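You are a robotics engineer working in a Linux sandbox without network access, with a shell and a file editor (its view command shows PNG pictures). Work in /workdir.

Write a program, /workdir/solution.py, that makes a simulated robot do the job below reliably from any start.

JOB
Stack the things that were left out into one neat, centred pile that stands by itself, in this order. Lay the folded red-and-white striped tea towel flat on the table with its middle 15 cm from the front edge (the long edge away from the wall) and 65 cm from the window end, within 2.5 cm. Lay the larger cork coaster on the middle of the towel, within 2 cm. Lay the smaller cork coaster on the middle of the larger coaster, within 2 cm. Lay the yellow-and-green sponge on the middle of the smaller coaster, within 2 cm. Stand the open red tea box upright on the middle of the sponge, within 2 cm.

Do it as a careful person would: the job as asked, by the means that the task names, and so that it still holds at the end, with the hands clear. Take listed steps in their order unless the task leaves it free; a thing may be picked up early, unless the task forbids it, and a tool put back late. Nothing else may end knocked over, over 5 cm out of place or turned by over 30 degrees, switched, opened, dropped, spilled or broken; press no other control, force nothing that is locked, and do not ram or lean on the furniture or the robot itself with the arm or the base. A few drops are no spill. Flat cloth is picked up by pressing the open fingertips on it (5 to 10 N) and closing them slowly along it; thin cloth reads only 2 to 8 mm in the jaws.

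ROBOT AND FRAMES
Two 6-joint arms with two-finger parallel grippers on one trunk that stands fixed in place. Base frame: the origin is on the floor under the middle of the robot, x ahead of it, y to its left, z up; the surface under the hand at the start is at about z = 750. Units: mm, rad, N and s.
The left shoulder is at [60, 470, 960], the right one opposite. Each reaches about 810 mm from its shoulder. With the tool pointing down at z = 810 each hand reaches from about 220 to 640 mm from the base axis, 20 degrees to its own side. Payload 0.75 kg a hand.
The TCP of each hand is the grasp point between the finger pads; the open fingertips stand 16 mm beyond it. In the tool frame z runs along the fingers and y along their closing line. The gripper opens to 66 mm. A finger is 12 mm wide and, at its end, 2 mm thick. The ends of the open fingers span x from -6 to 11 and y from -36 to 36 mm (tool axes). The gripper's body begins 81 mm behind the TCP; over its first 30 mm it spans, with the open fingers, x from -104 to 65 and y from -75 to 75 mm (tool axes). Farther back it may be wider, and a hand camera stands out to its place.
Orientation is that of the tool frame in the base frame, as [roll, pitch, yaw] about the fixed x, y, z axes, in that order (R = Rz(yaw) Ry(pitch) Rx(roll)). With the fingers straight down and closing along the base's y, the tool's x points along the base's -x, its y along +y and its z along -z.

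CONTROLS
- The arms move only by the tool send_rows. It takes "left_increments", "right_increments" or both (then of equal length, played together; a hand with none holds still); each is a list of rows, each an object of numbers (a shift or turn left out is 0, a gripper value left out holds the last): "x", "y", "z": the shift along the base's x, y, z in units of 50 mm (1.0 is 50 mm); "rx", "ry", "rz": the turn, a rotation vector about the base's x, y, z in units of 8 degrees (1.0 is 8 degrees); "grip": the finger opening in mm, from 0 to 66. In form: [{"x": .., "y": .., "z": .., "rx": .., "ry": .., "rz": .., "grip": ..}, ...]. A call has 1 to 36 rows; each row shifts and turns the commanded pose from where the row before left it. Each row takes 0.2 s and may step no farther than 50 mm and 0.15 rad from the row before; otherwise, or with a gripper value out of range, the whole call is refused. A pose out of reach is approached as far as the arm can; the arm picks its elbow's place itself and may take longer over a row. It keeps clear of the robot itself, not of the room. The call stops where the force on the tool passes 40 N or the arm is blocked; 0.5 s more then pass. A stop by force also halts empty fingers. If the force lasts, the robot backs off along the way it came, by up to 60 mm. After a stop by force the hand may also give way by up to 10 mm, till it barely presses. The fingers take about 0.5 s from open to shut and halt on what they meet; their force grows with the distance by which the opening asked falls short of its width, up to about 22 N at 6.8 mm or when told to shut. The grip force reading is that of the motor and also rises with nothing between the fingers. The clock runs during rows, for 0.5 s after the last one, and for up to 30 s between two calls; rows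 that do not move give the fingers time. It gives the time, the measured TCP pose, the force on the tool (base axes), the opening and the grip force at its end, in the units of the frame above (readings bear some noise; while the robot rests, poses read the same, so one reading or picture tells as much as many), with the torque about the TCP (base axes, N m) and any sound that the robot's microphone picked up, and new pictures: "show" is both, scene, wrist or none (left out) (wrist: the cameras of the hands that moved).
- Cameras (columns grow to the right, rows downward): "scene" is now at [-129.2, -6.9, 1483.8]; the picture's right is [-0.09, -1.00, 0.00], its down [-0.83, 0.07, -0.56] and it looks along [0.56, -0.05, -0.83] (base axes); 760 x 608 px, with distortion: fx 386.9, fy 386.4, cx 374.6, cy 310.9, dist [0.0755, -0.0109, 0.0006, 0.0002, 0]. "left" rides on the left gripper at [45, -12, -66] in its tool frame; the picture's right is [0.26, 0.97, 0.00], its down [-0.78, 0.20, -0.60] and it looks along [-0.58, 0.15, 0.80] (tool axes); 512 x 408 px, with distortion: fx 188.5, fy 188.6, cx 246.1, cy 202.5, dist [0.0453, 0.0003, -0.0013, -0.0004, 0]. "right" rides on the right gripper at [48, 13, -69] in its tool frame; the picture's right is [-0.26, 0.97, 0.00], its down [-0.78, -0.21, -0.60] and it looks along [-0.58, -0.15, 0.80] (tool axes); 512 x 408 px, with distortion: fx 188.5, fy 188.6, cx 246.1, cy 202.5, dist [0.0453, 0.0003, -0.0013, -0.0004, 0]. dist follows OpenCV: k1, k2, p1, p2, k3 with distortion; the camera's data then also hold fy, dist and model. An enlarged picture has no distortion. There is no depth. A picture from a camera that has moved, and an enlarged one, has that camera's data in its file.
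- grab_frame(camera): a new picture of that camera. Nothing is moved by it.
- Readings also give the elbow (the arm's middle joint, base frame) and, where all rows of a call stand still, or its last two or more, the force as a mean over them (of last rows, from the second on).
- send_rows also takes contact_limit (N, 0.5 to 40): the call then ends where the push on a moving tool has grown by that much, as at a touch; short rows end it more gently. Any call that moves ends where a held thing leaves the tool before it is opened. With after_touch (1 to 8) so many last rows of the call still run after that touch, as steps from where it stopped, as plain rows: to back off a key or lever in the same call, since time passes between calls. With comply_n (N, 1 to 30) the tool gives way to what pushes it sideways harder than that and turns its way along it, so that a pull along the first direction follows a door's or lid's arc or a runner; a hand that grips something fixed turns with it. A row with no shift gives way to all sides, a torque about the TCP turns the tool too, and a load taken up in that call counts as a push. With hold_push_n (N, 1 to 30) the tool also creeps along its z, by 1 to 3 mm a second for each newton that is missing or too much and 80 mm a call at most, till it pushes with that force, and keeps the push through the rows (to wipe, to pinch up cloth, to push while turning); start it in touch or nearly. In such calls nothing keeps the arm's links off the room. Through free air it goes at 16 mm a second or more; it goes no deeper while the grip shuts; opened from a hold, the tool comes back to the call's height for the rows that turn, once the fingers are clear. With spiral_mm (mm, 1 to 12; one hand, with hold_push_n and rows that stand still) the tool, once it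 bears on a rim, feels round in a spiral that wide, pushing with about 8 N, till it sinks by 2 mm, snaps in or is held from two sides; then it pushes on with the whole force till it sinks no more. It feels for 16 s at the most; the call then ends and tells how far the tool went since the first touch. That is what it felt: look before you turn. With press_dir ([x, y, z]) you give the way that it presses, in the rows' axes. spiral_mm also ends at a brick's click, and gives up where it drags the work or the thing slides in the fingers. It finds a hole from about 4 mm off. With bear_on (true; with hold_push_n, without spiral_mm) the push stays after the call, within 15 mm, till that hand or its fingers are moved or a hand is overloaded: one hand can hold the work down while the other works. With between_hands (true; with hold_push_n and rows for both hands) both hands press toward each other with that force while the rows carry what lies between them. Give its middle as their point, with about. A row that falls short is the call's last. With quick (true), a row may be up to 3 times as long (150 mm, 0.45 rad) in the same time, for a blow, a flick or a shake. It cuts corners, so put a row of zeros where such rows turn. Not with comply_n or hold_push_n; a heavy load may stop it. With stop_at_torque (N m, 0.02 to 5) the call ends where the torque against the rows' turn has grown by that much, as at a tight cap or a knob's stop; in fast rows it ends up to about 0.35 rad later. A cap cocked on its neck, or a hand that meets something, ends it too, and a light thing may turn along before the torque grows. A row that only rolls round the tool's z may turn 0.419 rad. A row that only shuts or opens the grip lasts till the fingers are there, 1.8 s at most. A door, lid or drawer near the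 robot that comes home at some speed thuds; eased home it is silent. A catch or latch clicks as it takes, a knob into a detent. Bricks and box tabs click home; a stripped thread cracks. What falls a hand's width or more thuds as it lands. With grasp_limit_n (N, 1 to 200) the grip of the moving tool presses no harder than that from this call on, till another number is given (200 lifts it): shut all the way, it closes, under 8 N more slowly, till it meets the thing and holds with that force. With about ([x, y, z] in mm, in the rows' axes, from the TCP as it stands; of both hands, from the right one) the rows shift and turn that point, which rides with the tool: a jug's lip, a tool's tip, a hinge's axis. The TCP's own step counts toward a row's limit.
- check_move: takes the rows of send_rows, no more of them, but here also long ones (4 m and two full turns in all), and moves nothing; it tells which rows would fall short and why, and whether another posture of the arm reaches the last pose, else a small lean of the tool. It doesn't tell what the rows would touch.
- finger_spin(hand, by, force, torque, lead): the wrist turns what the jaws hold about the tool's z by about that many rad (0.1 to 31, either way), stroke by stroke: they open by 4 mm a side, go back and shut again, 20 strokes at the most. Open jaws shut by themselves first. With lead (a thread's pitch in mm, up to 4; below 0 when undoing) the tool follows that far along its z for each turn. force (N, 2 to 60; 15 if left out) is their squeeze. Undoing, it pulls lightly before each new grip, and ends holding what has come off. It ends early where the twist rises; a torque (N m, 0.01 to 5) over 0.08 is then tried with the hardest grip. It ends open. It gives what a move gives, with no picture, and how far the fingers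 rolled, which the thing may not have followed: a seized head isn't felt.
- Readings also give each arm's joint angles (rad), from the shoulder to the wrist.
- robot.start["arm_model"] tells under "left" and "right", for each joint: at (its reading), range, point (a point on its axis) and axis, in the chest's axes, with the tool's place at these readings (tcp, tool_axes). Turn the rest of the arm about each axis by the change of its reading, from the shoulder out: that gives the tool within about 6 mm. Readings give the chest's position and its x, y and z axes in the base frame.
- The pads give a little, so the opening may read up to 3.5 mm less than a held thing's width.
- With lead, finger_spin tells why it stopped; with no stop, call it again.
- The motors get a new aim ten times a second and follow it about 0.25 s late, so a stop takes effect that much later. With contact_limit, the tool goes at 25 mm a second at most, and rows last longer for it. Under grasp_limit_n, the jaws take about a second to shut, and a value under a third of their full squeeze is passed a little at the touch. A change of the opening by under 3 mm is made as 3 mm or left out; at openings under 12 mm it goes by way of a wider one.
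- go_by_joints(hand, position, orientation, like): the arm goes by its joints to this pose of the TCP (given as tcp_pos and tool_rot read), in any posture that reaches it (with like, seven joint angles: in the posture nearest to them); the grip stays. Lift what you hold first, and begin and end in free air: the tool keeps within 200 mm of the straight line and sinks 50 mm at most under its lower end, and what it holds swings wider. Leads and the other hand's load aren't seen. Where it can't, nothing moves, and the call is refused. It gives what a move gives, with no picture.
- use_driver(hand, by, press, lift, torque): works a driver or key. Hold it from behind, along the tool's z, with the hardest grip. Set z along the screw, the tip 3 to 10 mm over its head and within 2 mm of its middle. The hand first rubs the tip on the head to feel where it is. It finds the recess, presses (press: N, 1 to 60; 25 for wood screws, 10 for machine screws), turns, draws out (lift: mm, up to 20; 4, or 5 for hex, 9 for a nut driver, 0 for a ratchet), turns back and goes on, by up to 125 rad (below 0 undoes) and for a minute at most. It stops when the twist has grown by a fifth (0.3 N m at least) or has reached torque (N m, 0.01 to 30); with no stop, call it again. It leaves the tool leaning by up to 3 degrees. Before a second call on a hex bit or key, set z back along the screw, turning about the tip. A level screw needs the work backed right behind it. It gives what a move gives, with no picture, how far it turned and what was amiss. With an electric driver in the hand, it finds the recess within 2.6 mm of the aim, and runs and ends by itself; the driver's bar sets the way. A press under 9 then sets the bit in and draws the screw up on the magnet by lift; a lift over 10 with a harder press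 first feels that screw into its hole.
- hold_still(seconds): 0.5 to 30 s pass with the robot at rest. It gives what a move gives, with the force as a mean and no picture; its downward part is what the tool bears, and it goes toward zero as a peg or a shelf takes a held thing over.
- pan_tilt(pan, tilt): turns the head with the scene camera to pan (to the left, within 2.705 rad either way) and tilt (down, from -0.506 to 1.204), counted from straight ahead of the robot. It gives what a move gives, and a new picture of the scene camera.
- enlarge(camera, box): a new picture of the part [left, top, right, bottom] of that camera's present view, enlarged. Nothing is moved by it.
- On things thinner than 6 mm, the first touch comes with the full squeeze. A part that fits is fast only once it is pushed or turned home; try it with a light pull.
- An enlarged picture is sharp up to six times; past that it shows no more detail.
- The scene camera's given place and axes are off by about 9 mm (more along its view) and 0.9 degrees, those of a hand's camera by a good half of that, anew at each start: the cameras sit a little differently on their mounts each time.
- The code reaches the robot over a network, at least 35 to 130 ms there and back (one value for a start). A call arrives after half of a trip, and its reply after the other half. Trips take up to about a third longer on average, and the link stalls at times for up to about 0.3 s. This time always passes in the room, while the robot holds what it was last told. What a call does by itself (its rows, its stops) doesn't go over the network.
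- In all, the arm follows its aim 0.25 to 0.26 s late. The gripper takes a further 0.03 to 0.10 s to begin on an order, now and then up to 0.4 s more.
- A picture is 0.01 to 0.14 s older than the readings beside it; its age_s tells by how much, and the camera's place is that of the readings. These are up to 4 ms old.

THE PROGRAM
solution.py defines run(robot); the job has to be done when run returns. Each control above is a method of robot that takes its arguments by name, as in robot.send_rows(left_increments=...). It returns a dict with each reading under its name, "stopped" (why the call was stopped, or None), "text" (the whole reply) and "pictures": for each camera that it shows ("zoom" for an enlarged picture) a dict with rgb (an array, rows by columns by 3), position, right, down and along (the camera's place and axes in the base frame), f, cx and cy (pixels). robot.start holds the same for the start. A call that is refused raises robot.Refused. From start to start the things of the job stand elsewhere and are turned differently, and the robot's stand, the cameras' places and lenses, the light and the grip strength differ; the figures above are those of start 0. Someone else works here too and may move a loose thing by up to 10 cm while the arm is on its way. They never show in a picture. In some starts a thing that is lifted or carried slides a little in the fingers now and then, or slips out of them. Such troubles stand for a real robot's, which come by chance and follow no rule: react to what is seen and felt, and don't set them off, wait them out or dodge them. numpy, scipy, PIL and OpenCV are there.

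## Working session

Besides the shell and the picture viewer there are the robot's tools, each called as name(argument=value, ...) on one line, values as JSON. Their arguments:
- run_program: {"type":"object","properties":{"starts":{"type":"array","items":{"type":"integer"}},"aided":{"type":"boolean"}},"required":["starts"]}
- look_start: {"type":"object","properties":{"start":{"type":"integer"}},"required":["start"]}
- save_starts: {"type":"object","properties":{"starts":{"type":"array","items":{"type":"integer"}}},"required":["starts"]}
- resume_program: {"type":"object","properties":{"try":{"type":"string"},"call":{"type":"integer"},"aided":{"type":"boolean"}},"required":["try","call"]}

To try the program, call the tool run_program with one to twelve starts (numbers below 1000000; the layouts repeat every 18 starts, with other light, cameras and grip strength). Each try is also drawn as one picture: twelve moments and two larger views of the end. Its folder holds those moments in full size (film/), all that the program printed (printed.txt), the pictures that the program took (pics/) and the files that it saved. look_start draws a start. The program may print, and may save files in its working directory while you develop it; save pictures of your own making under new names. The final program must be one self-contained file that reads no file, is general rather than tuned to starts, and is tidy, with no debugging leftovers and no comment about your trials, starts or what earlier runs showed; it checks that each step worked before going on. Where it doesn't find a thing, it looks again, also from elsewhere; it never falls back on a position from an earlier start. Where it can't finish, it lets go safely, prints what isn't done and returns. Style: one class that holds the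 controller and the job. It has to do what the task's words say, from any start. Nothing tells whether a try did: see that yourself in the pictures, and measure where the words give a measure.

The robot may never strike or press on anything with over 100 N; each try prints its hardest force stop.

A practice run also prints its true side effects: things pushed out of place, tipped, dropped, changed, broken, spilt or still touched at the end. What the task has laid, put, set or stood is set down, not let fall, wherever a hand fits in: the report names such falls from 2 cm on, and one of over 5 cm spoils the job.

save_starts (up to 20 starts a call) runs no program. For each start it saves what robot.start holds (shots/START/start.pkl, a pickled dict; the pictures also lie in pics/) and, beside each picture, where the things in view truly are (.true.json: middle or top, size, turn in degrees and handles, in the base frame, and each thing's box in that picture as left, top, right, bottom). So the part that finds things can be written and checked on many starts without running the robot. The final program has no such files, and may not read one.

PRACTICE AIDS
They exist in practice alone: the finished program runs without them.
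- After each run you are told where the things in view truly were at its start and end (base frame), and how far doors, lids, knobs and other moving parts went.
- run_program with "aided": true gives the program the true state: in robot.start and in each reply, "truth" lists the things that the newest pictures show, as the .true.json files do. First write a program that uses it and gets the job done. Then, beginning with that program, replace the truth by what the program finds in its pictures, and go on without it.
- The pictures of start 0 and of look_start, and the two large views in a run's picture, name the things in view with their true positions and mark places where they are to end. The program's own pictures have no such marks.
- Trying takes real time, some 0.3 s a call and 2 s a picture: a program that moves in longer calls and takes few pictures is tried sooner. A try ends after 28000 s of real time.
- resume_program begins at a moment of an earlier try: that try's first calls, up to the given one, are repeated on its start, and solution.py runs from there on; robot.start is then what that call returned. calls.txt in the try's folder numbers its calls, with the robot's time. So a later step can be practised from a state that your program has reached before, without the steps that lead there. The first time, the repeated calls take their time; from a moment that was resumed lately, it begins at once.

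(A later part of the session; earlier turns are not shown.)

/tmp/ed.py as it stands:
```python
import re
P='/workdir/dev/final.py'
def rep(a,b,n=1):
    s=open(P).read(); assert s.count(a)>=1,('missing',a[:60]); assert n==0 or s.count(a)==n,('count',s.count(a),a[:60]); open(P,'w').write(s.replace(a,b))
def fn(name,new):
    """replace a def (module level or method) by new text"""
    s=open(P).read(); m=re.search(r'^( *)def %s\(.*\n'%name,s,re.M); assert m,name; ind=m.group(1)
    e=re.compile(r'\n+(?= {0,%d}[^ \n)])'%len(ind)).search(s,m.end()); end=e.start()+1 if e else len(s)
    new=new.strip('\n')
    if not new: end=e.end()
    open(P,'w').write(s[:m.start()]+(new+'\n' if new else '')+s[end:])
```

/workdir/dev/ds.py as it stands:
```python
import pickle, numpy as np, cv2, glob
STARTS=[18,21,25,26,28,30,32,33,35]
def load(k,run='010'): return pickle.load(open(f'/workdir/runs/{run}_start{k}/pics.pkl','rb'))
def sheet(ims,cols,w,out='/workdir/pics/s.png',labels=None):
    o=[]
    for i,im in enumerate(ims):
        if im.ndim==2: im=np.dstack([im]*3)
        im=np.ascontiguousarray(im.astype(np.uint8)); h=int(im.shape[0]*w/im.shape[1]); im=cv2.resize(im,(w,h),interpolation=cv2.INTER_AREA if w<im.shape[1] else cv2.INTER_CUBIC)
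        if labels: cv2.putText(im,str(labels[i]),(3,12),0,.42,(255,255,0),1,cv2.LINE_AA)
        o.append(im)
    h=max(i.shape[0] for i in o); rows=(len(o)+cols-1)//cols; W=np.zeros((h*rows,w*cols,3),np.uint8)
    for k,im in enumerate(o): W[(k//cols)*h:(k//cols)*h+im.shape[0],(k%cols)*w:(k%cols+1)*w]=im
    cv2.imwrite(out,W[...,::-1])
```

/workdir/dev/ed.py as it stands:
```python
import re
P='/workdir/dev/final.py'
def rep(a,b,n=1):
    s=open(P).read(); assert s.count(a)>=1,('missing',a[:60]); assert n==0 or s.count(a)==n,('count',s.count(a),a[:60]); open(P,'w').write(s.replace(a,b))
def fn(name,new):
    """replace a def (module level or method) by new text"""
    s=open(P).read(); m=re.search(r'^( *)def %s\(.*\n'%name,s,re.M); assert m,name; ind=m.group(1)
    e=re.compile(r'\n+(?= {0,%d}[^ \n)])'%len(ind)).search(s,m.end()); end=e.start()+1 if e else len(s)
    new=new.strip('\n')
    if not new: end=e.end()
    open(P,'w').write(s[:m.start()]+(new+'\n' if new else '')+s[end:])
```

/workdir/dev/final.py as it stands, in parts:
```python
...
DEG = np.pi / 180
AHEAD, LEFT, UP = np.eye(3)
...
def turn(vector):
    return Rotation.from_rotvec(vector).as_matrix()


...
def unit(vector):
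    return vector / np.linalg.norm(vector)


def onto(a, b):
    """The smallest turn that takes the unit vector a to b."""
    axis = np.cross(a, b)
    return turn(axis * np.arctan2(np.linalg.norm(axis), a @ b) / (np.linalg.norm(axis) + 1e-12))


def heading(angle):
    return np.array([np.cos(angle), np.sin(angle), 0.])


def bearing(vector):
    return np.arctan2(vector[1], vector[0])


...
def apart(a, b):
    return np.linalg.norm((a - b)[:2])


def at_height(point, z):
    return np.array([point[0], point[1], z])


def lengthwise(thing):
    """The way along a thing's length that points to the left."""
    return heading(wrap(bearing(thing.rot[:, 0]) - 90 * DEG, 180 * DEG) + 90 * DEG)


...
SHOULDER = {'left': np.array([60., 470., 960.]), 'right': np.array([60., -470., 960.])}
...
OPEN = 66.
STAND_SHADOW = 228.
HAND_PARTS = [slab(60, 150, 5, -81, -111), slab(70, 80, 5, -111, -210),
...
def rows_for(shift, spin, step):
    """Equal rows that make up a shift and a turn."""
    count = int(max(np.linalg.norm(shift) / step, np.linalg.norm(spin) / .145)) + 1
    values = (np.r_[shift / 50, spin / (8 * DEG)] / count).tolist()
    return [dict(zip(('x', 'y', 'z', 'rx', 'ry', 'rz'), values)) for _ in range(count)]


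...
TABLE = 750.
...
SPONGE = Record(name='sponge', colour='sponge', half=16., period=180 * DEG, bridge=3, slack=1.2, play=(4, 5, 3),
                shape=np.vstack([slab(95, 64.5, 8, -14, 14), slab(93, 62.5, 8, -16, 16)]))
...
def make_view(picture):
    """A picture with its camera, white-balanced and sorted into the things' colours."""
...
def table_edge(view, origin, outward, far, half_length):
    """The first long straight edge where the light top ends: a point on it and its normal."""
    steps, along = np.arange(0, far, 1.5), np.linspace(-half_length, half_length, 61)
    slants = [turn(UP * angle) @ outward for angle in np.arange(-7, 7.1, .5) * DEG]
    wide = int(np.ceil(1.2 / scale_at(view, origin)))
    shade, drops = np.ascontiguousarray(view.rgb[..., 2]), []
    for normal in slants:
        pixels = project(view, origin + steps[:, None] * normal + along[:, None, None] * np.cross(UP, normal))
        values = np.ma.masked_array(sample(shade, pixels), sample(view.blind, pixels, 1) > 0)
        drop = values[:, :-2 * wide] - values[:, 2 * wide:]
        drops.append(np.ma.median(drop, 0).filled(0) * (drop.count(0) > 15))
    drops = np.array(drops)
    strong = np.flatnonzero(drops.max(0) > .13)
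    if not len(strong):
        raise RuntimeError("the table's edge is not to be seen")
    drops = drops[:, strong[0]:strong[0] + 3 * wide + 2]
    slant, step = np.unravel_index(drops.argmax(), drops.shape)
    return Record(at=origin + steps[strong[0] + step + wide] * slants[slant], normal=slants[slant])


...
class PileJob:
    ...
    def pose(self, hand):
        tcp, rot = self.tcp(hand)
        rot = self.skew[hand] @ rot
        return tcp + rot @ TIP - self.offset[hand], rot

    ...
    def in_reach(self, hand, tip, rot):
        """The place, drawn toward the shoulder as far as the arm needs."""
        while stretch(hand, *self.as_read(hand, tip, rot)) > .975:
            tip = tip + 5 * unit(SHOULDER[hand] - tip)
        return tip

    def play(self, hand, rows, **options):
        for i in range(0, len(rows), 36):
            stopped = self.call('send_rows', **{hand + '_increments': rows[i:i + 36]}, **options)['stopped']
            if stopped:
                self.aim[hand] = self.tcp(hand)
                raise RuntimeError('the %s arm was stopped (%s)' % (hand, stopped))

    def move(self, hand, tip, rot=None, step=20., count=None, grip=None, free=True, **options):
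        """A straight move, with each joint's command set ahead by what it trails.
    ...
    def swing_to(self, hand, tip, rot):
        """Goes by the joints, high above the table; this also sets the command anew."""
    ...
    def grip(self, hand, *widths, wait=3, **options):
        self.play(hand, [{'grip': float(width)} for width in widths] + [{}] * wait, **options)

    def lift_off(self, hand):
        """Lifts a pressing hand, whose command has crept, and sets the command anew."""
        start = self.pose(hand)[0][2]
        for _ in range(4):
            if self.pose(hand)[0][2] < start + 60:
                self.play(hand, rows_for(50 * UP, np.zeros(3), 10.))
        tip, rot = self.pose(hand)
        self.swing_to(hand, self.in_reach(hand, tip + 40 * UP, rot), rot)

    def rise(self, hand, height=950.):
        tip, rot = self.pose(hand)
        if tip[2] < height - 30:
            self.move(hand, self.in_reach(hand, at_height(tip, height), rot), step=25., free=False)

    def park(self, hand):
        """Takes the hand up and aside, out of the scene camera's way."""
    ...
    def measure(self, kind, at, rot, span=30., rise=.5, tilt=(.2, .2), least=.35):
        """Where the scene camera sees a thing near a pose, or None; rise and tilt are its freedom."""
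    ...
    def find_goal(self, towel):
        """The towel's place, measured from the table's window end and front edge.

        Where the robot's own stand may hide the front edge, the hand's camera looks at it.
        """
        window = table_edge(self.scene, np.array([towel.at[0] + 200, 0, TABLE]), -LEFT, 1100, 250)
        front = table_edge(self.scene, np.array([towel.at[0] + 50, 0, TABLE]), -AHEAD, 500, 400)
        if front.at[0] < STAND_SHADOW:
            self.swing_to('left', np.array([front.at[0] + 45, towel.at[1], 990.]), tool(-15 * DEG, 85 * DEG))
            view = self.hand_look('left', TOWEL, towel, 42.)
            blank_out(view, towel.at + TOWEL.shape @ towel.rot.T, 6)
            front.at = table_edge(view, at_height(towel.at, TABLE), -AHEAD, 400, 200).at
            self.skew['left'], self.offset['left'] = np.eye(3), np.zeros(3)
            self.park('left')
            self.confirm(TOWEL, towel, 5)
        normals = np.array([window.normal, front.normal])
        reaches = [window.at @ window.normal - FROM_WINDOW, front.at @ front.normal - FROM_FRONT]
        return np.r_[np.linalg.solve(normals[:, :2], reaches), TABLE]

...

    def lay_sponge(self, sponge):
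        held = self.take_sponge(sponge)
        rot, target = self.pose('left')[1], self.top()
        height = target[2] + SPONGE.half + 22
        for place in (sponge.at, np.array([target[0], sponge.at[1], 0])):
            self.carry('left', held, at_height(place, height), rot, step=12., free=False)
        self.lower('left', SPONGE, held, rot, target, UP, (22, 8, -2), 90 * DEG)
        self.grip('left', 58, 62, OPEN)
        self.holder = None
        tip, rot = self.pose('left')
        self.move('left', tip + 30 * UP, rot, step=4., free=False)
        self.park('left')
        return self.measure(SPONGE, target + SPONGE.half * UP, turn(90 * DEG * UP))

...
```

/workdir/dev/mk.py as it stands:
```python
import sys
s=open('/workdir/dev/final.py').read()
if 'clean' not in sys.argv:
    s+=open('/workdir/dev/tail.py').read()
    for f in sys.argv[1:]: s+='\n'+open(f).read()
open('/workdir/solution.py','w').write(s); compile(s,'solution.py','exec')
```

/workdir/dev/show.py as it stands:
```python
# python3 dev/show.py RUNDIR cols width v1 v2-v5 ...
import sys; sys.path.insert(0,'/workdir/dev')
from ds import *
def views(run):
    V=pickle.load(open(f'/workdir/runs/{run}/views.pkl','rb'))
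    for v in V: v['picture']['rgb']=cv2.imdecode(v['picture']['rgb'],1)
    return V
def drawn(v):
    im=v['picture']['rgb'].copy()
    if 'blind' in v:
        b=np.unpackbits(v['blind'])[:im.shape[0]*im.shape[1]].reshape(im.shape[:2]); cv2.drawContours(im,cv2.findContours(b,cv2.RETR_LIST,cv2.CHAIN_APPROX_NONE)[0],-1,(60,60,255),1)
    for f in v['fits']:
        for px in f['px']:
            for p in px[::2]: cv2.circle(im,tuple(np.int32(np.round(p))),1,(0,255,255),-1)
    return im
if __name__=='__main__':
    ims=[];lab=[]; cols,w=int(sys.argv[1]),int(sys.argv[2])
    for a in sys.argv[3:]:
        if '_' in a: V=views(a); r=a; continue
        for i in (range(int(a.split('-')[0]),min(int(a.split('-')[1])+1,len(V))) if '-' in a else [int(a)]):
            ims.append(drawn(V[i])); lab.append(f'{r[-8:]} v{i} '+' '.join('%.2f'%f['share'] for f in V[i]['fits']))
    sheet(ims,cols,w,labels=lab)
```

```bash
cd /workdir; for r in 6 9 15 13; do echo "--- $r"; sed -n '1,/v1[0-9] measure coaster/p' runs/013_start$r/log.txt | grep -E "head|edge|find_goal|measure tea|look|measure sponge" | cut -c1-150; done; for r in 9 13; do echo; sed -n '/== take_sponge/,$p' runs/013_start$r/log.txt | head -32| cut -c1-150; done
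```

```text
--- 6
 v2 measure sponge exp [580.2 316.4 755.3] <[572.7 310.7 762. ] yaw 90 tilt 0.0 sup 1.00 sh 1.00> TRUE [564.0, 308.0, 766.0] yaw None tilt None
head [-2.2 -11.4 -0.7] [0. 0. 4.]
 v4 measure tea towel exp [363.2 275.9 758.6] <[361.4 274.1 758.6] yaw 10 tilt 0.5 sup 1.00 sh 1.00> TRUE [352.0, 271.0, 758.0] yaw 10.0 tilt 0
 edge [561.4 -594. 750. ] [0. -100. 0.]
 edge [246.4 -2.9 750. ] [-100. -1.7 0. ]
 find_goal [395.4 56. 750. ]
 v5 measure tea towel exp [361.4 274.1 758.6] <[362. 273.6 758.6] yaw 9 tilt 0.7 sup 1.00 sh 0.71> TRUE [352.0, 271.0, 758.0] yaw 10.0 tilt 0
 v6 measure tea towel exp [399.1 59.6 758.6] <[394.9 55.2 758.6] yaw 1 tilt 0.8 sup 0.92 sh 0.64> TRUE [386.0, 53.0, 756.0] yaw 2.0 tilt 0
 v7 measure tea towel exp [395.4 56. 758.6] <[387.4 61.9 758.6] yaw 1 tilt 0.4 sup 0.87 sh 0.87> TRUE [378.0, 57.0, 758.0] yaw 1.0 tilt 0
--- 9
 v2 measure sponge exp [597.2 258.2 758.6] <[585.7 250.9 769.9] yaw 90 tilt 0.0 sup 0.99 sh 0.99> TRUE [581.0, 247.0, 766.0] yaw None tilt None
head [1.2 7.6 -4.4] [-0. -0. -3.9]
 v4 measure tea towel exp [421.8 302.6 758.5] <[417.4 315.6 758. ] yaw 15 tilt 0.2 sup 0.75 sh 0.75> TRUE [412.0, 314.0, 758.0] yaw -76.0 tilt 0
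 edge [622.6 -595.5 750. ] [0.9 -100. 0. ]
 edge [305.4 0. 750. ] [-100. 0. 0.]
 find_goal [455.4 53.1 750. ]
 v5 measure tea towel exp [417.4 315.6 758. ] <[417.2 319.4 757.9] yaw 14 tilt 0.3 sup 0.81 sh 0.57> TRUE [412.0, 314.0, 758.0] yaw -76.0 tilt 0
 v6 measure tea towel exp [459.8 59.1 757.9] <[458.6 58.5 757.7] yaw 1 tilt 0.3 sup 0.89 sh 0.60> TRUE [453.0, 54.0, 756.0] yaw -90.0 tilt 0
 v7 measure tea towel exp [457.4 54.1 757.7] <[457.6 54.1 757.4] yaw 1 tilt 0.3 sup 0.98 sh 0.65> TRUE [452.0, 49.0, 756.0] yaw -89.0 tilt 0
 v8 measure tea towel exp [455.4 53.1 758. ] <[447.7 54.6 757.5] yaw 1 tilt 0.2 sup 1.00 sh 1.00> TRUE [442.0, 51.0, 758.0] yaw -89.0 tilt 0
--- 15
 v2 measure sponge exp [565. 233.3 764.2] <[555.4 227.9 773.4] yaw 90 tilt 0.1 sup 1.00 sh 1.00> TRUE [558.0, 227.0, 766.0] yaw None tilt None
head [4.4 -8.7 -4.1] [-0. -0. -7.4]
 v4 measure tea towel exp [379. 382.5 758.5] <[378.1 381.5 758.5] yaw -5 tilt 0.5 sup 0.78 sh 0.78> TRUE [378.0, 381.0, 758.0] yaw 174.0 tilt 0
 edge [578.1 -594. 750. ] [0. -100. 0.]
 edge [299.1 0. 750. ] [-100. 0. 0.]
 find_goal [449.1 56. 750. ]
 v5 measure tea towel exp [378.1 381.5 758.5] <[378.2 381.2 758.4] yaw -5 tilt 0.7 sup 0.74 sh 0.60> TRUE [378.0, 381.0, 758.0] yaw 174.0 tilt 0
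 v6 measure tea towel exp [451.6 60.2 758.4] <[454.6 64. 758.5] yaw -1 tilt 0.8 sup 0.73 sh 0.49> TRUE [455.0, 65.0, 757.0] yaw 179.0 tilt 0
 v7 measure tea towel exp [452.6 57.9 758.5] <[452.9 58. 758.6] yaw -0 tilt 0.8 sup 0.73 sh 0.49> TRUE [453.0, 59.0, 757.0] yaw 179.0 tilt 0
 v8 measure tea towel exp [449.1 56. 758.5] <[443. 59.2 758.5] yaw -0 tilt 0.3 sup 0.61 sh 0.61> TRUE [443.0, 60.0, 758.0] yaw 179.0 tilt 0
--- 13
 v2 measure sponge exp [608.6 287.1 753.7] <[606.3 284.7 755.4] yaw 90 tilt 0.0 sup 0.99 sh 0.99> TRUE [597.0, 293.0, 766.0] yaw None tilt None
head [4.3 0.3 4. ] [0. 0. 10.6]
 v4 measure tea towel exp [414.8 152.7 758.6] <[413.3 151.2 758.7] yaw -0 tilt 0.5 sup 1.00 sh 1.00> TRUE [404.0, 159.0, 758.0] yaw 0.0 tilt 0
 edge [618.6 -606. 750. ] [0.9 -100. 0. ]
 edge [260.8 0. 750. ] [-100. 0. 0.]
 find_goal [410.8 42.2 750. ]
 v5 measure tea towel exp [413.3 151.2 758.7] <[413.8 150.5 758.8] yaw -1 tilt 0.6 sup 1.00 sh 0.71> TRUE [404.0, 159.0, 758.0] yaw 0.0 tilt 0
 v6 measure tea towel exp [415.5 49. 758.8] <[413.8 49.4 758.9] yaw -2 tilt 0.7 sup 0.95 sh 0.67> TRUE [404.0, 58.0, 757.0] yaw 0.0 tilt 0
 v7 measure tea towel exp [412.5 43.3 758.9] <[412.6 43.1 759. ] yaw -2 tilt 0.9 sup 0.95 sh 0.66> TRUE [403.0, 52.0, 757.0] yaw 0.0 tilt 0
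 v8 measure tea towel exp [410.8 42.2 758.7] <[400.9 47.9 758.7] yaw -0 tilt 0.4 sup 0.85 sh 0.85> TRUE [391.0, 54.0, 758.0] yaw 0.0 tilt 0
 v9 measure tea towel exp [400.9 47.9 758.7] <[401.4 45.6 758.8] yaw -2 tilt 0.5 sup 0.93 sh 0.64> TRUE [391.0, 54.0, 758.0] yaw 0.0 tilt 0
 v10 measure tea towel exp [405.7 41.1 758.8] <[405.6 40.8 759. ] yaw -1 tilt 0.6 sup 0.96 sh 0.67> TRUE [396.0, 50.0, 756.0] yaw 0.0 tilt 0
 v11 measure tea towel exp [408. 40. 759.] <[407.7 39.9 759.1] yaw -1 tilt 0.8 sup 0.95 sh 0.66> TRUE [398.0, 49.0, 757.0] yaw 0.0 tilt 0
 v12 measure tea towel exp [410.8 42.2 758.7] <[405.7 50.3 758.7] yaw 1 tilt 0.4 sup 0.84 sh 0.84> TRUE [396.0, 57.0, 758.0] yaw 1.0 tilt 0

== take_sponge <[585.8 250.9 766. ] yaw 90 tilt 0.0 sup 0.99 sh 0.99>
 #73 swing_to l [585.9 250.9 942.2] [0.1 0. 0.3] F [-17. 9. -3.] op 65.6 0.1 [22 31 66 2 65 -69]
 #74 grip l [586.5 250.5 942. ] F [-16. 8. -2.] op 65.6 0.0 [22 32 65 2 65 -69]
 #75 move l [578.2 251.1 841. ] [-0.3 0.2 -0. ] F [4. -1. 5.] op 65.6 0.0 [23 36 78 2 48 -69]
 v26 look sponge off [-5.7 -4.6 -1.5] skew [-0.8 1.3 1. ] sup 0.96 sh 0.86 mount 0.69 [0.5 1.2 6.1]
 #77 move l [578.8 250.5 805.1] [0.3 -0.4 0. ] F [3. -2. 5.] op 65.6 0.1 [24 38 82 0 41 -69]
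 v27 look sponge off [-4.8 -4.7 -0.5] skew [-1.5 0.3 0.6] sup 0.95 sh 0.92 mount 0.69 [0.5 1.2 6.1]
 #79 move l [578.9 249.8 797. ] [0.4 -1.1 0.9] F [-17. 7. 3.] op 65.6 0.1 [24 40 80 -1 42 -68]
 v28 look sponge off [-4.2 -5. -0.2] skew [-1.5 -0.1 0.7] sup 0.98 sh 0.98 mount 0.69 [0.5 1.2 6.1]
 #81 move l [581. 251.6 785.2] [2.4 0.7 2.1] F [-6. 2. 4.] op 65.6 0.0 [24 41 80 0 41 -69]
 #82 move l [578.6 251.9 781.6] [0. 1. -1.5] F [-13. 7. 3.] op 65.6 0.0 [24 41 80 0 41 -68]
 #83 move l [586.3 252.6 782.7] [-0.2 1.7 -0.4] F [-17. 6. 3.] op 65.6 0.1 [23 43 78 0 43 -69]
 #84 move l [591.7 251.8 774.3] [-0. 0.9 -0.4] F [-22. 8. 3.] op 65.6 0.1 [21 52 59 6 64 -72]
 #85 move l [591.6 252.3 766.2] [-1.1 1.4 0.5] F [-21. 8. 5.] op 66.0 0.1 [21 54 58 6 64 -72]
 v29 look sponge off [-6.3 -4.4 0.9] skew [-1.2 0.5 1.1] sup 1.00 sh 0.86 mount 0.69 [0.5 1.2 6.1]
 #87 grip l [595.3 251.2 765.1] F [1. -1. 4.] op 53.4 3.0 [21 54 58 6 63 -72]
 #88 move l [588.4 251.7 814.5] [0.1 0.5 -0.7] F [15. -6. -5.] op 53.0 2.5 [21 48 59 5 68 -72]
 #89 move l [449. 253.4 815.8] [-1.9 2.2 0.6] F [15. -7. -4.] op 53.0 3.4 [28 25 102 6 48 -67]
== lower left sponge
 #90 move l [449.8 49.9 813.7] [-1.1 0.2 -1.5] F [-13. 16. 0.] op 53.0 2.4 [47 48 59 2 66 -45]
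 v30 measure sponge exp [447.3 49.6 814.6] <[444.7 47.1 814.7] yaw 90 tilt 2.6 sup 0.93 sh 0.62> TRUE [442.0, 43.0, 812.0] yaw None tilt None
 watch <[-2.9 -5.1 -0.9] yaw 1 tilt 170.8>
 #92 move l [452.6 53.9 801. ] [-1. 1.6 -0.2] F [18. -18. -4.] op 53.0 2.8 [47 47 63 0 61 -44]
 v31 measure sponge exp [447.4 51.1 801.9] <[448.1 51.2 801.8] yaw 89 tilt 0.5 sup 0.92 sh 0.60> TRUE [445.0, 47.0, 800.0] yaw None tilt None
 watch <[-2.7 -4.4 -0.8] yaw 1 tilt 171.1>
 #94 move l [453.4 52.2 794.8] [0.6 0. 3.5] F [-8. 10. 4.] op 53.4 3.1 [48 48 63 0 60 -43]
 #95 grip l [453.4 52.4 794.6] F [2. -3. -1.] op 65.6 0.0 [48 48 63 0 60 -43]
 #96 move l [452.6 52.7 823.1] [-0.7 0.4 -1.5] F [-0. 0. -7.] op 65.6 0.0 [48 45 62 0 64 -42]
 #97 move l [451.6 53.6 942.4] [-1. 0.9 -7.6] F [-12. 13. -7.] op 65.6 0.1 [48 41 47 0 84 -42]
 #98 swing_to l [320.2 429.5 1056. ] [0.2 -0.5 1. ] F [12. -3. 3.] op 65.6 0.0 [9 -18 106 0 91 8]
 v32 measure sponge exp [448.4 49.4 794. ] None TRUE [321.0, 430.0, 1040.0] yaw None tilt None
== let_go

== take_sponge <[606.3 284.7 766. ] yaw 90 tilt 0.0 sup 0.99 sh 0.99>
 #89 swing_to l [606.4 284.4 942. ] [0.1 -0.3 0.1] F [-19. 8. -3.] op 65.9 0.1 [18 33 63 3 66 -74]
 #90 grip l [607.6 283.9 942.4] F [-12. 4. -0.] op 65.9 0.0 [18 33 63 3 66 -74]
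 #91 move l [597.5 284.2 841.2] [-1.5 -0.5 0.2] F [4. -1. 6.] op 65.9 0.2 [18 37 76 3 50 -75]
 v30 look sponge off [-6.1 5.1 -0.1] skew [-2.3 -2.1 -1. ] sup 0.97 sh 0.85 mount 0.69 [-2.8 -2.7 2.1]
 #93 move l [598.3 285.4 804.6] [-0.7 0.7 -0.4] F [4. 0. 5.] op 65.9 0.0 [19 40 77 1 48 -72]
 v31 look sponge off [-9.1 5.7 -0.3] skew [-2.2 -0.1 -1. ] sup 0.99 sh 0.99 mount 0.69 [-2.8 -2.7 2.1]
 #95 move l [600.3 284.6 797.5] [1.3 -0.2 1.4] F [20. -6. -5.] op 65.9 0.0 [19 40 80 1 43 -72]
 v32 look sponge off [-9.8 6.1 -1.4] skew [-1.3 1. -0.8] sup 0.99 sh 0.99 mount 0.69 [-2.8 -2.7 2.1]
 #97 move l [598.3 285.7 782.5] [-0.8 1. -0.5] F [3. -2. 6.] op 65.9 0.0 [19 40 83 1 39 -73]
 #98 move l [606.8 285. 781.7] [-0.3 0.3 -1.3] F [-19. 6. 4.] op 65.9 0.1 [18 42 80 1 40 -73]
 #99 move l [612.7 285.2 773.5] [0.4 0.5 -1.2] F [-24. 7. 2.] op 65.9 0.1 [17 52 61 6 62 -76]
 #100 move l [612.6 286.1 764.1] [-0.7 1.4 -1.6] F [-23. 5. 4.] op 65.9 0.0 [16 53 60 6 62 -76]
 v33 look sponge off [-10.9 5.8 -0.5] skew [-2.6 0.2 -1.4] sup 0.99 sh 0.85 mount 0.69 [-2.8 -2.7 2.1]
 #102 grip l [615.4 286. 763.7] F [-12. 3. 4.] op 53.8 3.0 [16 53 60 6 62 -76]
 #103 move l [609.9 285.4 815.3] [1.5 -0.6 0.5] F [24. -6. -6.] op 53.8 2.8 [17 47 61 6 66 -75]
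 #104 move l [412.8 284.9 816.3] [1.7 -1.1 1.5] F [13. -5. -8.] op 53.8 2.9 [25 16 116 7 41 -69]
== lower left sponge
 #105 move l [410.1 45.9 812.2] [-1. -0.2 -2.6] F [-13. 17. 0.] op 53.8 3.0 [51 40 75 1 58 -40]
 #106 move l [411.3 45.8 814.5] [0.2 -0.4 -0.3] F [-0. -1. -8.] op 53.8 3.0 [50 40 74 1 58 -40]
 v34 measure sponge exp [409.2 44.5 816.8] <[409.5 42.9 817.3] yaw 90 tilt 2.9 sup 0.86 sh 0.56> TRUE [399.0, 50.0, 818.0] yaw None tilt None
 watch <[-3.4 -1.6 -2.4] yaw -1 tilt 168.7>
 #108 move l [411.6 48.4 802.2] [0.7 0.6 1.8] F [13. -15. -5.] op 53.8 2.6 [51 40 78 -1 54 -38]
 v35 measure sponge exp [409.7 45.5 804.9] <[409.4 45.5 804.8] yaw 90 tilt 0.4 sup 0.83 sh 0.45> TRUE [399.0, 53.0, 805.0] yaw None tilt None
 watch <[-3.4 -1.9 -2.4] yaw -1 tilt 168.5>
 #110 move l [411.2 46.9 791.7] [0. -0.9 1.3] F [3. -3. 5.] op 53.8 3.1 [51 41 78 -1 52 -38]
 #111 grip l [410.9 47.1 791.7] F [-4. 6. -1.] op 65.9 0.2 [51 41 78 -1 52 -38]
 #112 move l [411.9 46.7 820.9] [1. -0.4 -0.8] F [-0. 2. -8.] op 65.9 0.1 [51 39 76 -2 56 -38]
 #113 move l [408.9 47.6 951.1] [-2.9 0.9 1.1] F [-1. 1. -10.] op 65.9 0.0 [52 31 63 -1 77 -38]
 #114 swing_to l [320.7 429.3 1054.9] [0.7 -0.7 -0.1] F [13. -2. 5.] op 65.9 0.1 [9 -17 106 0 91 9]
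 v36 measure sponge exp [409. 44.9 795. ] None TRUE [299.0, 96.0, 776.0] yaw None tilt None
== let_go
```

```bash
cd /workdir; for r in 15 6 13; do echo "-- $r"; awk '/== lower left sponge/{p=1} /== lay_box/{p=0} p' runs/013_start$r/log.txt | grep -E "watch|grip l|measure sponge" | cut -c1-130; done; python3 dev/show.py 1 900 013_start6 3; python3 - <<'EOF'
import sys; sys.path.insert(0,'/workdir/dev')
import cv2
im=cv2.imread('/workdir/pics/s.png'); cv2.imwrite('/workdir/pics/s.png',cv2.resize(im[380:560,100:760],None,fx=2,fy=2,interpolation=cv2.INTER_CUBIC))
EOF
```

```text
-- 15
 v30 measure sponge exp [439.6 54.6 815.5] <[443.3 56.7 813.3] yaw 92 tilt 0.3 sup 1.00 sh 0.66> TRUE [446.0, 55.0, 813.0] yaw Non
 watch <[5.3 -1.4 3.3] yaw -3 tilt 171.2>
 v31 measure sponge exp [438.9 55.4 801.7] <[439.2 55.7 801.5] yaw 90 tilt 0.4 sup 1.00 sh 0.66> TRUE [441.0, 54.0, 801.0] yaw Non
 watch <[5.6 -1.1 3.5] yaw -3 tilt 171.2>
 #100 grip l [439.2 50.9 795.2] F [-2. 4. 4.] op 66.0 0.1 [48 47 66 2 59 -47]
 v32 measure sponge exp [439. 54.5 794.8] <[439.4 55.9 794.7] yaw 88 tilt 0.0 sup 1.00 sh 1.00> TRUE [441.0, 54.0, 795.0] yaw None
-- 6
 v29 measure sponge exp [385.3 59.5 816.4] <[384. 48.2 814.6] yaw 90 tilt 2.8 sup 0.93 sh 0.63> TRUE [374.0, 45.0, 815.0] yaw None
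 watch <[-10.5 -5.4 0.4] yaw 0 tilt 172.7>
 v30 measure sponge exp [386.2 58.4 803.7] <[386.3 57.9 803.7] yaw 90 tilt 0.5 sup 0.91 sh 0.61> TRUE [376.0, 54.0, 805.0] yaw Non
 watch <[-11. -5.3 0.6] yaw 0 tilt 172.7>
 #91 grip l [390.5 72.4 791.2] F [2. -2. 6.] op 65.9 0.0 [50 40 79 5 58 -40]
 v31 measure sponge exp [385.7 60.5 794.8] <[386.1 60.2 794.5] yaw 90 tilt 0.0 sup 0.97 sh 0.97> TRUE [376.0, 57.0, 795.0] yaw Non
-- 13
 v34 measure sponge exp [409.2 44.5 816.8] <[409.5 42.9 817.3] yaw 90 tilt 2.9 sup 0.86 sh 0.56> TRUE [399.0, 50.0, 818.0] yaw Non
 watch <[-3.4 -1.6 -2.4] yaw -1 tilt 168.7>
 v35 measure sponge exp [409.7 45.5 804.9] <[409.4 45.5 804.8] yaw 90 tilt 0.4 sup 0.83 sh 0.45> TRUE [399.0, 53.0, 805.0] yaw Non
 watch <[-3.4 -1.9 -2.4] yaw -1 tilt 168.5>
 #111 grip l [410.9 47.1 791.7] F [-4. 6. -1.] op 65.9 0.2 [51 41 78 -1 52 -38]
 v36 measure sponge exp [409. 44.9 795. ] None TRUE [299.0, 96.0, 776.0] yaw None tilt None
 v38 measure sponge exp [316. 91. 766.] <[314. 91. 766.4] yaw 114 tilt 0.0 sup 0.90 sh 0.90> TRUE [299.0, 96.0, 776.0] yaw None ti
 #119 grip l [313.9 88.9 942.2] F [-8. 15. -2.] op 65.9 0.1 [64 15 92 -17 65 2]
 #135 grip l [317.4 100. 776.2] F [-0. 2. 6.] op 53.8 1.7 [66 26 111 -31 35 22]
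 v43 measure sponge exp [404.8 57.2 822.9] None TRUE [297.0, 101.0, 775.0] yaw None tilt None
 watch <[-6. -0.2 10.3] yaw 0 tilt 174.5>
 v44 measure sponge exp [405.7 55.6 811.8] None TRUE [297.0, 101.0, 775.0] yaw None tilt None
 watch <[-6. -0.2 10.3] yaw 0 tilt 174.5>
 #149 grip l [405.2 62.4 810.7] F [1. -1. -1.] op 65.9 0.0 [57 33 88 -18 48 -24]
 v45 measure sponge exp [409. 44.9 795. ] None TRUE [297.0, 101.0, 775.0] yaw None tilt None
 v47 measure sponge exp [314.5 95.9 766. ] <[312.3 95.7 766.5] yaw 107 tilt 0.1 sup 0.91 sh 0.91> TRUE [297.0, 101.0, 775.0] yaw N
 #157 grip l [312.7 94.9 942.4] F [-7. 13. -2.] op 65.9 0.1 [63 13 95 -16 62 -5]
 #171 grip l [316.8 99.4 767.2] F [-2. 5. 4.] op 56.2 2.3 [59 26 111 -12 29 -6]
 v52 measure sponge exp [409.6 43. 818.5] <[403.3 39.2 824.1] yaw 86 tilt 3.7 sup 0.93 sh 0.68> TRUE [392.0, 46.0, 827.0] yaw None
 watch <[-6.6 -5.4 -3.1] yaw 5 tilt 165.6>
 v53 measure sponge exp [409.5 46.2 803. ] <[406.8 46. 803.7] yaw 90 tilt 1.6 sup 0.90 sh 0.68> TRUE [397.0, 54.0, 805.0] yaw None
 watch <[-6.7 -8.1 -3.2] yaw 5 tilt 166.3>
 #181 grip l [417.5 51.6 789.8] F [-1. 2. -0.] op 65.9 0.1 [51 41 76 -2 55 -34]
 v54 measure sponge exp [409. 44.9 795. ] <[410.1 45.1 795.2] yaw 91 tilt 0.1 sup 0.99 sh 0.99> TRUE [401.0, 53.0, 795.0] yaw None
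```

View /workdir/pics/s.png

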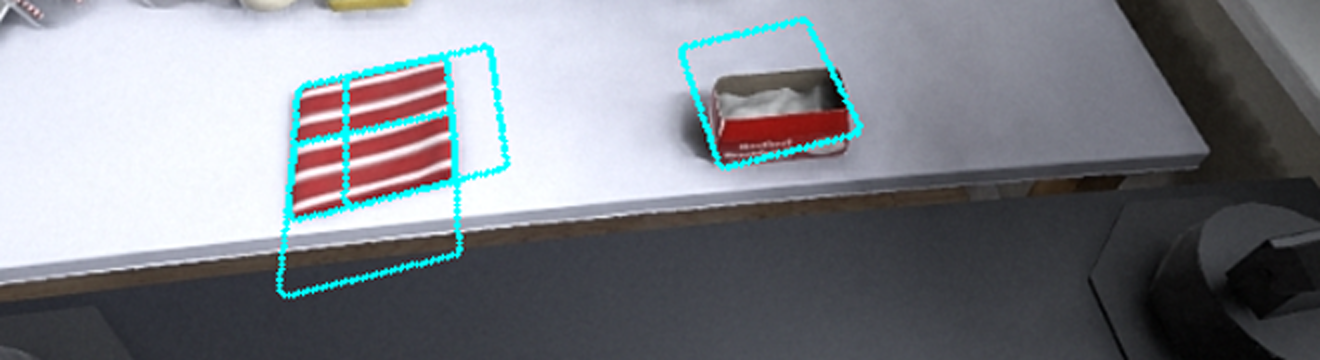

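```bash
cd /workdir
cat > /tmp/e1.py <<'EOF'
import sys; sys.path.insert(0,'/workdir/dev')
from ed import *
rep('''    drops = np.array(drops)
    strong = np.flatnonzero(drops.max(0) > .13)
    if not len(strong):
        raise RuntimeError("the table's edge is not to be seen")
    drops = drops[:, strong[0]:strong[0] + 3 * wide + 2]
    slant, step = np.unravel_index(drops.argmax(), drops.shape)
    return Record(at=origin + steps[strong[0] + step + wide] * slants[slant], normal=slants[slant])
''','''    best = np.max(drops, 0)
    peaks = np.flatnonzero((best[:-1] > .08) & (best[:-1] > best[1:]))
    if not len(peaks):
        raise RuntimeError("the table's edge is not to be seen")
    normal = slants[np.argmax(drops, 0)[peaks[0]]]
    return Record(at=origin + steps[peaks[0] + wide] * normal, normal=normal)
''')
fn('lift_off','''
    def lift_off(self, hand):
        """Lifts a pressing hand, whose command has crept, and sets the command anew.

        The soft arm unloads along a line that slants away from the shoulder.
        """
        start = self.pose(hand)[0]
        slant = UP + .35 * heading(bearing(start - SHOULDER[hand]))
        self.play(hand, rows_for(35 * slant, np.zeros(3), 7.))
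        for _ in range(4):
            if self.pose(hand)[0][2] < start[2] + 40:
                self.play(hand, rows_for(35 * UP, np.zeros(3), 10.))
        tip, rot = self.pose(hand)
        self.swing_to(hand, self.in_reach(hand, tip + 50 * UP, rot), rot)
''')
rep('''        self.grip('left', 58, 62, OPEN)
        self.holder = None
        tip, rot = self.pose('left')
        self.move('left', tip + 30 * UP, rot, step=4., free=False)
''','''        self.release_sponge(held)
''')
rep('''    def lay_sponge(self''','''    def release_sponge(self, held):
        """The jaws clear the sponge only when they are level and wide open, so see that it stays."""
        tip, rot = self.pose('left')
        lying = Record(at=tip + rot @ held.at, rot=rot @ held.rot)
        rot = onto(rot[:, 1], unit(at_height(rot[:, 1], 0))) @ rot
        for roll in DEG * np.array([0, 3, -3, 6, -6]):
            self.grip('left', OPEN, wait=2)
            level_rot = turn(lengthwise(lying) * roll) @ rot
            self.move('left', tip, level_rot, count=8, free=False)
            self.move('left', tip + 24 * UP, level_rot, step=3., free=False)
            seen = self.measure(SPONGE, lying.at, lying.rot, least=.25)
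            if seen and apart(seen.at, lying.at) < 8:
                self.holder = None
                return
            self.move('left', tip, level_rot, step=4., free=False)
            self.grip('left', 54)
        raise RuntimeError('the sponge sticks in the jaws')

    def lay_sponge(self''')
EOF
python3 /tmp/e1.py; python3 dev/mk.py; cat > dev/t5.py <<'EOF'
import sys,time; sys.path.insert(0,'/workdir/dev')
from ds import *; from final import *; import show
np.set_printoptions(precision=1,suppress=True,linewidth=200)
cams=pickle.load(open('/workdir/dev/cams.pkl','rb'))
def go(k,v,T):
    x0=[t for t in T if t['name']=='table'][0]['top'][0]-380; c=np.array([t for t in T if 'towel' in t['name']][0]['centre'])
    w=table_edge(v,np.array([c[0]+200,0,TABLE]),-LEFT,1100,250); f=table_edge(v,np.array([c[0]+50,0,TABLE]),-AHEAD,500,400)
    print(k,x0,w.at[1],w.normal[0].round(3),f.at[0].round(1),f.normal[1].round(3))
for k in STARTS:
    P=load(k); v=make_view(P[1]); v.position,F=cams[k]; v.axes=F@v.axes; go(k,v,P[1]['truth'])
for r in ('013_start6','013_start9','013_start13','013_start15','012_start0'):
    V=show.views(r)[3]; v=make_view(V['picture']); v.position,v.axes=V['cam']; go(r,v,V['truth'])
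EOF
python3 dev/t5.py
```

```text
18 200.0 -598.5 0.0 216.0 0.009
21 250.0 -598.4772109539065 0.009 251.0 -0.009
25 250.0 -49.48303758629008 -0.026 250.5 0.0
26 250.0 -598.5 0.0 249.5 0.0
28 300.0 -598.5 0.0 311.5 0.087
30 200.0 -598.5 0.0 214.0 0.009
32 250.0 -598.5 0.0 249.5 0.0
33 300.0 -598.5 0.0 309.9 0.078
35 250.0 -598.5 0.0 272.5 -0.113
013_start6 250.0 -593.9773823001177 0.009 259.5 0.0
013_start9 300.0 -595.477325184714 -0.009 326.5 -0.122
013_start13 250.0 -605.9769253768877 0.009 260.5 0.0
013_start15 300.0 -594.0 0.0 299.0 0.0
012_start0 200.0 -599.9771538385028 0.009 196.5 0.0
```

```bash
cd /workdir; cat > /tmp/e1.py <<'EOF'
import sys; sys.path.insert(0,'/workdir/dev')
from ed import *
s=open(P).read(); i=s.index('    best = np.max(drops, 0)'); j=s.index("normal=normal)\n",i)+len("normal=normal)\n")
open(P,'w').write(s[:i]+'''    drops = np.array(drops)
    strong = np.flatnonzero(drops.max(0) > .18)
    if not len(strong):
        raise RuntimeError("the table's edge is not to be seen")
    first = max(strong[0] - 14, 0)
    drops = drops[:, first:strong[0] + 30]
    slant = drops.max(1).argmax()
    profile = np.r_[drops[slant], 0]
    step = np.argmax((profile[:-1] > .2 * profile.max()) & (profile[:-1] > profile[1:]))
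    return Record(at=origin + steps[first + step + wide] * slants[slant], normal=slants[slant])
'''+s[j:])
EOF
python3 /tmp/e1.py; python3 dev/mk.py; python3 dev/t5.py
```

```text
18 200.0 -598.5 0.0 216.0 0.009
21 250.0 -598.4772109539065 0.009 251.0 -0.009
25 250.0 -598.4772109539065 0.009 250.5 0.0
26 250.0 -598.5 0.0 249.5 0.0
28 300.0 -598.5 0.0 299.0 0.0
30 200.0 -598.5 0.0 214.0 0.009
32 250.0 -598.5 0.0 249.5 0.009
33 300.0 -598.5 0.0 300.5 0.009
35 250.0 -598.5 0.0 250.5 0.0
013_start6 250.0 -593.9773823001177 0.009 259.5 0.0
013_start9 300.0 -595.477325184714 -0.009 304.5 0.0
013_start13 250.0 -605.9769253768877 0.009 260.5 0.0
013_start15 300.0 -594.0 0.0 299.0 0.0
012_start0 200.0 -599.9771538385028 0.009 196.5 0.0
```

```bash
cd /workdir; cat > /tmp/e1.py <<'EOF'
import sys; sys.path.insert(0,'/workdir/dev')
from ed import *
rep('STAND_SHADOW = 228.','STAND_SHADOW = 238.')
rep('''            front.at = table_edge(view, at_height(towel.at, TABLE), -AHEAD, 400, 200).at
''','''            edge = table_edge(view, at_height(towel.at, TABLE), -AHEAD, 400, 200)
            front.at = front.at + front.normal * np.clip((edge.at - front.at) @ front.normal, 0, 45)
''')
EOF
python3 /tmp/e1.py; python3 dev/mk.py
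```

```text
(no output)
```

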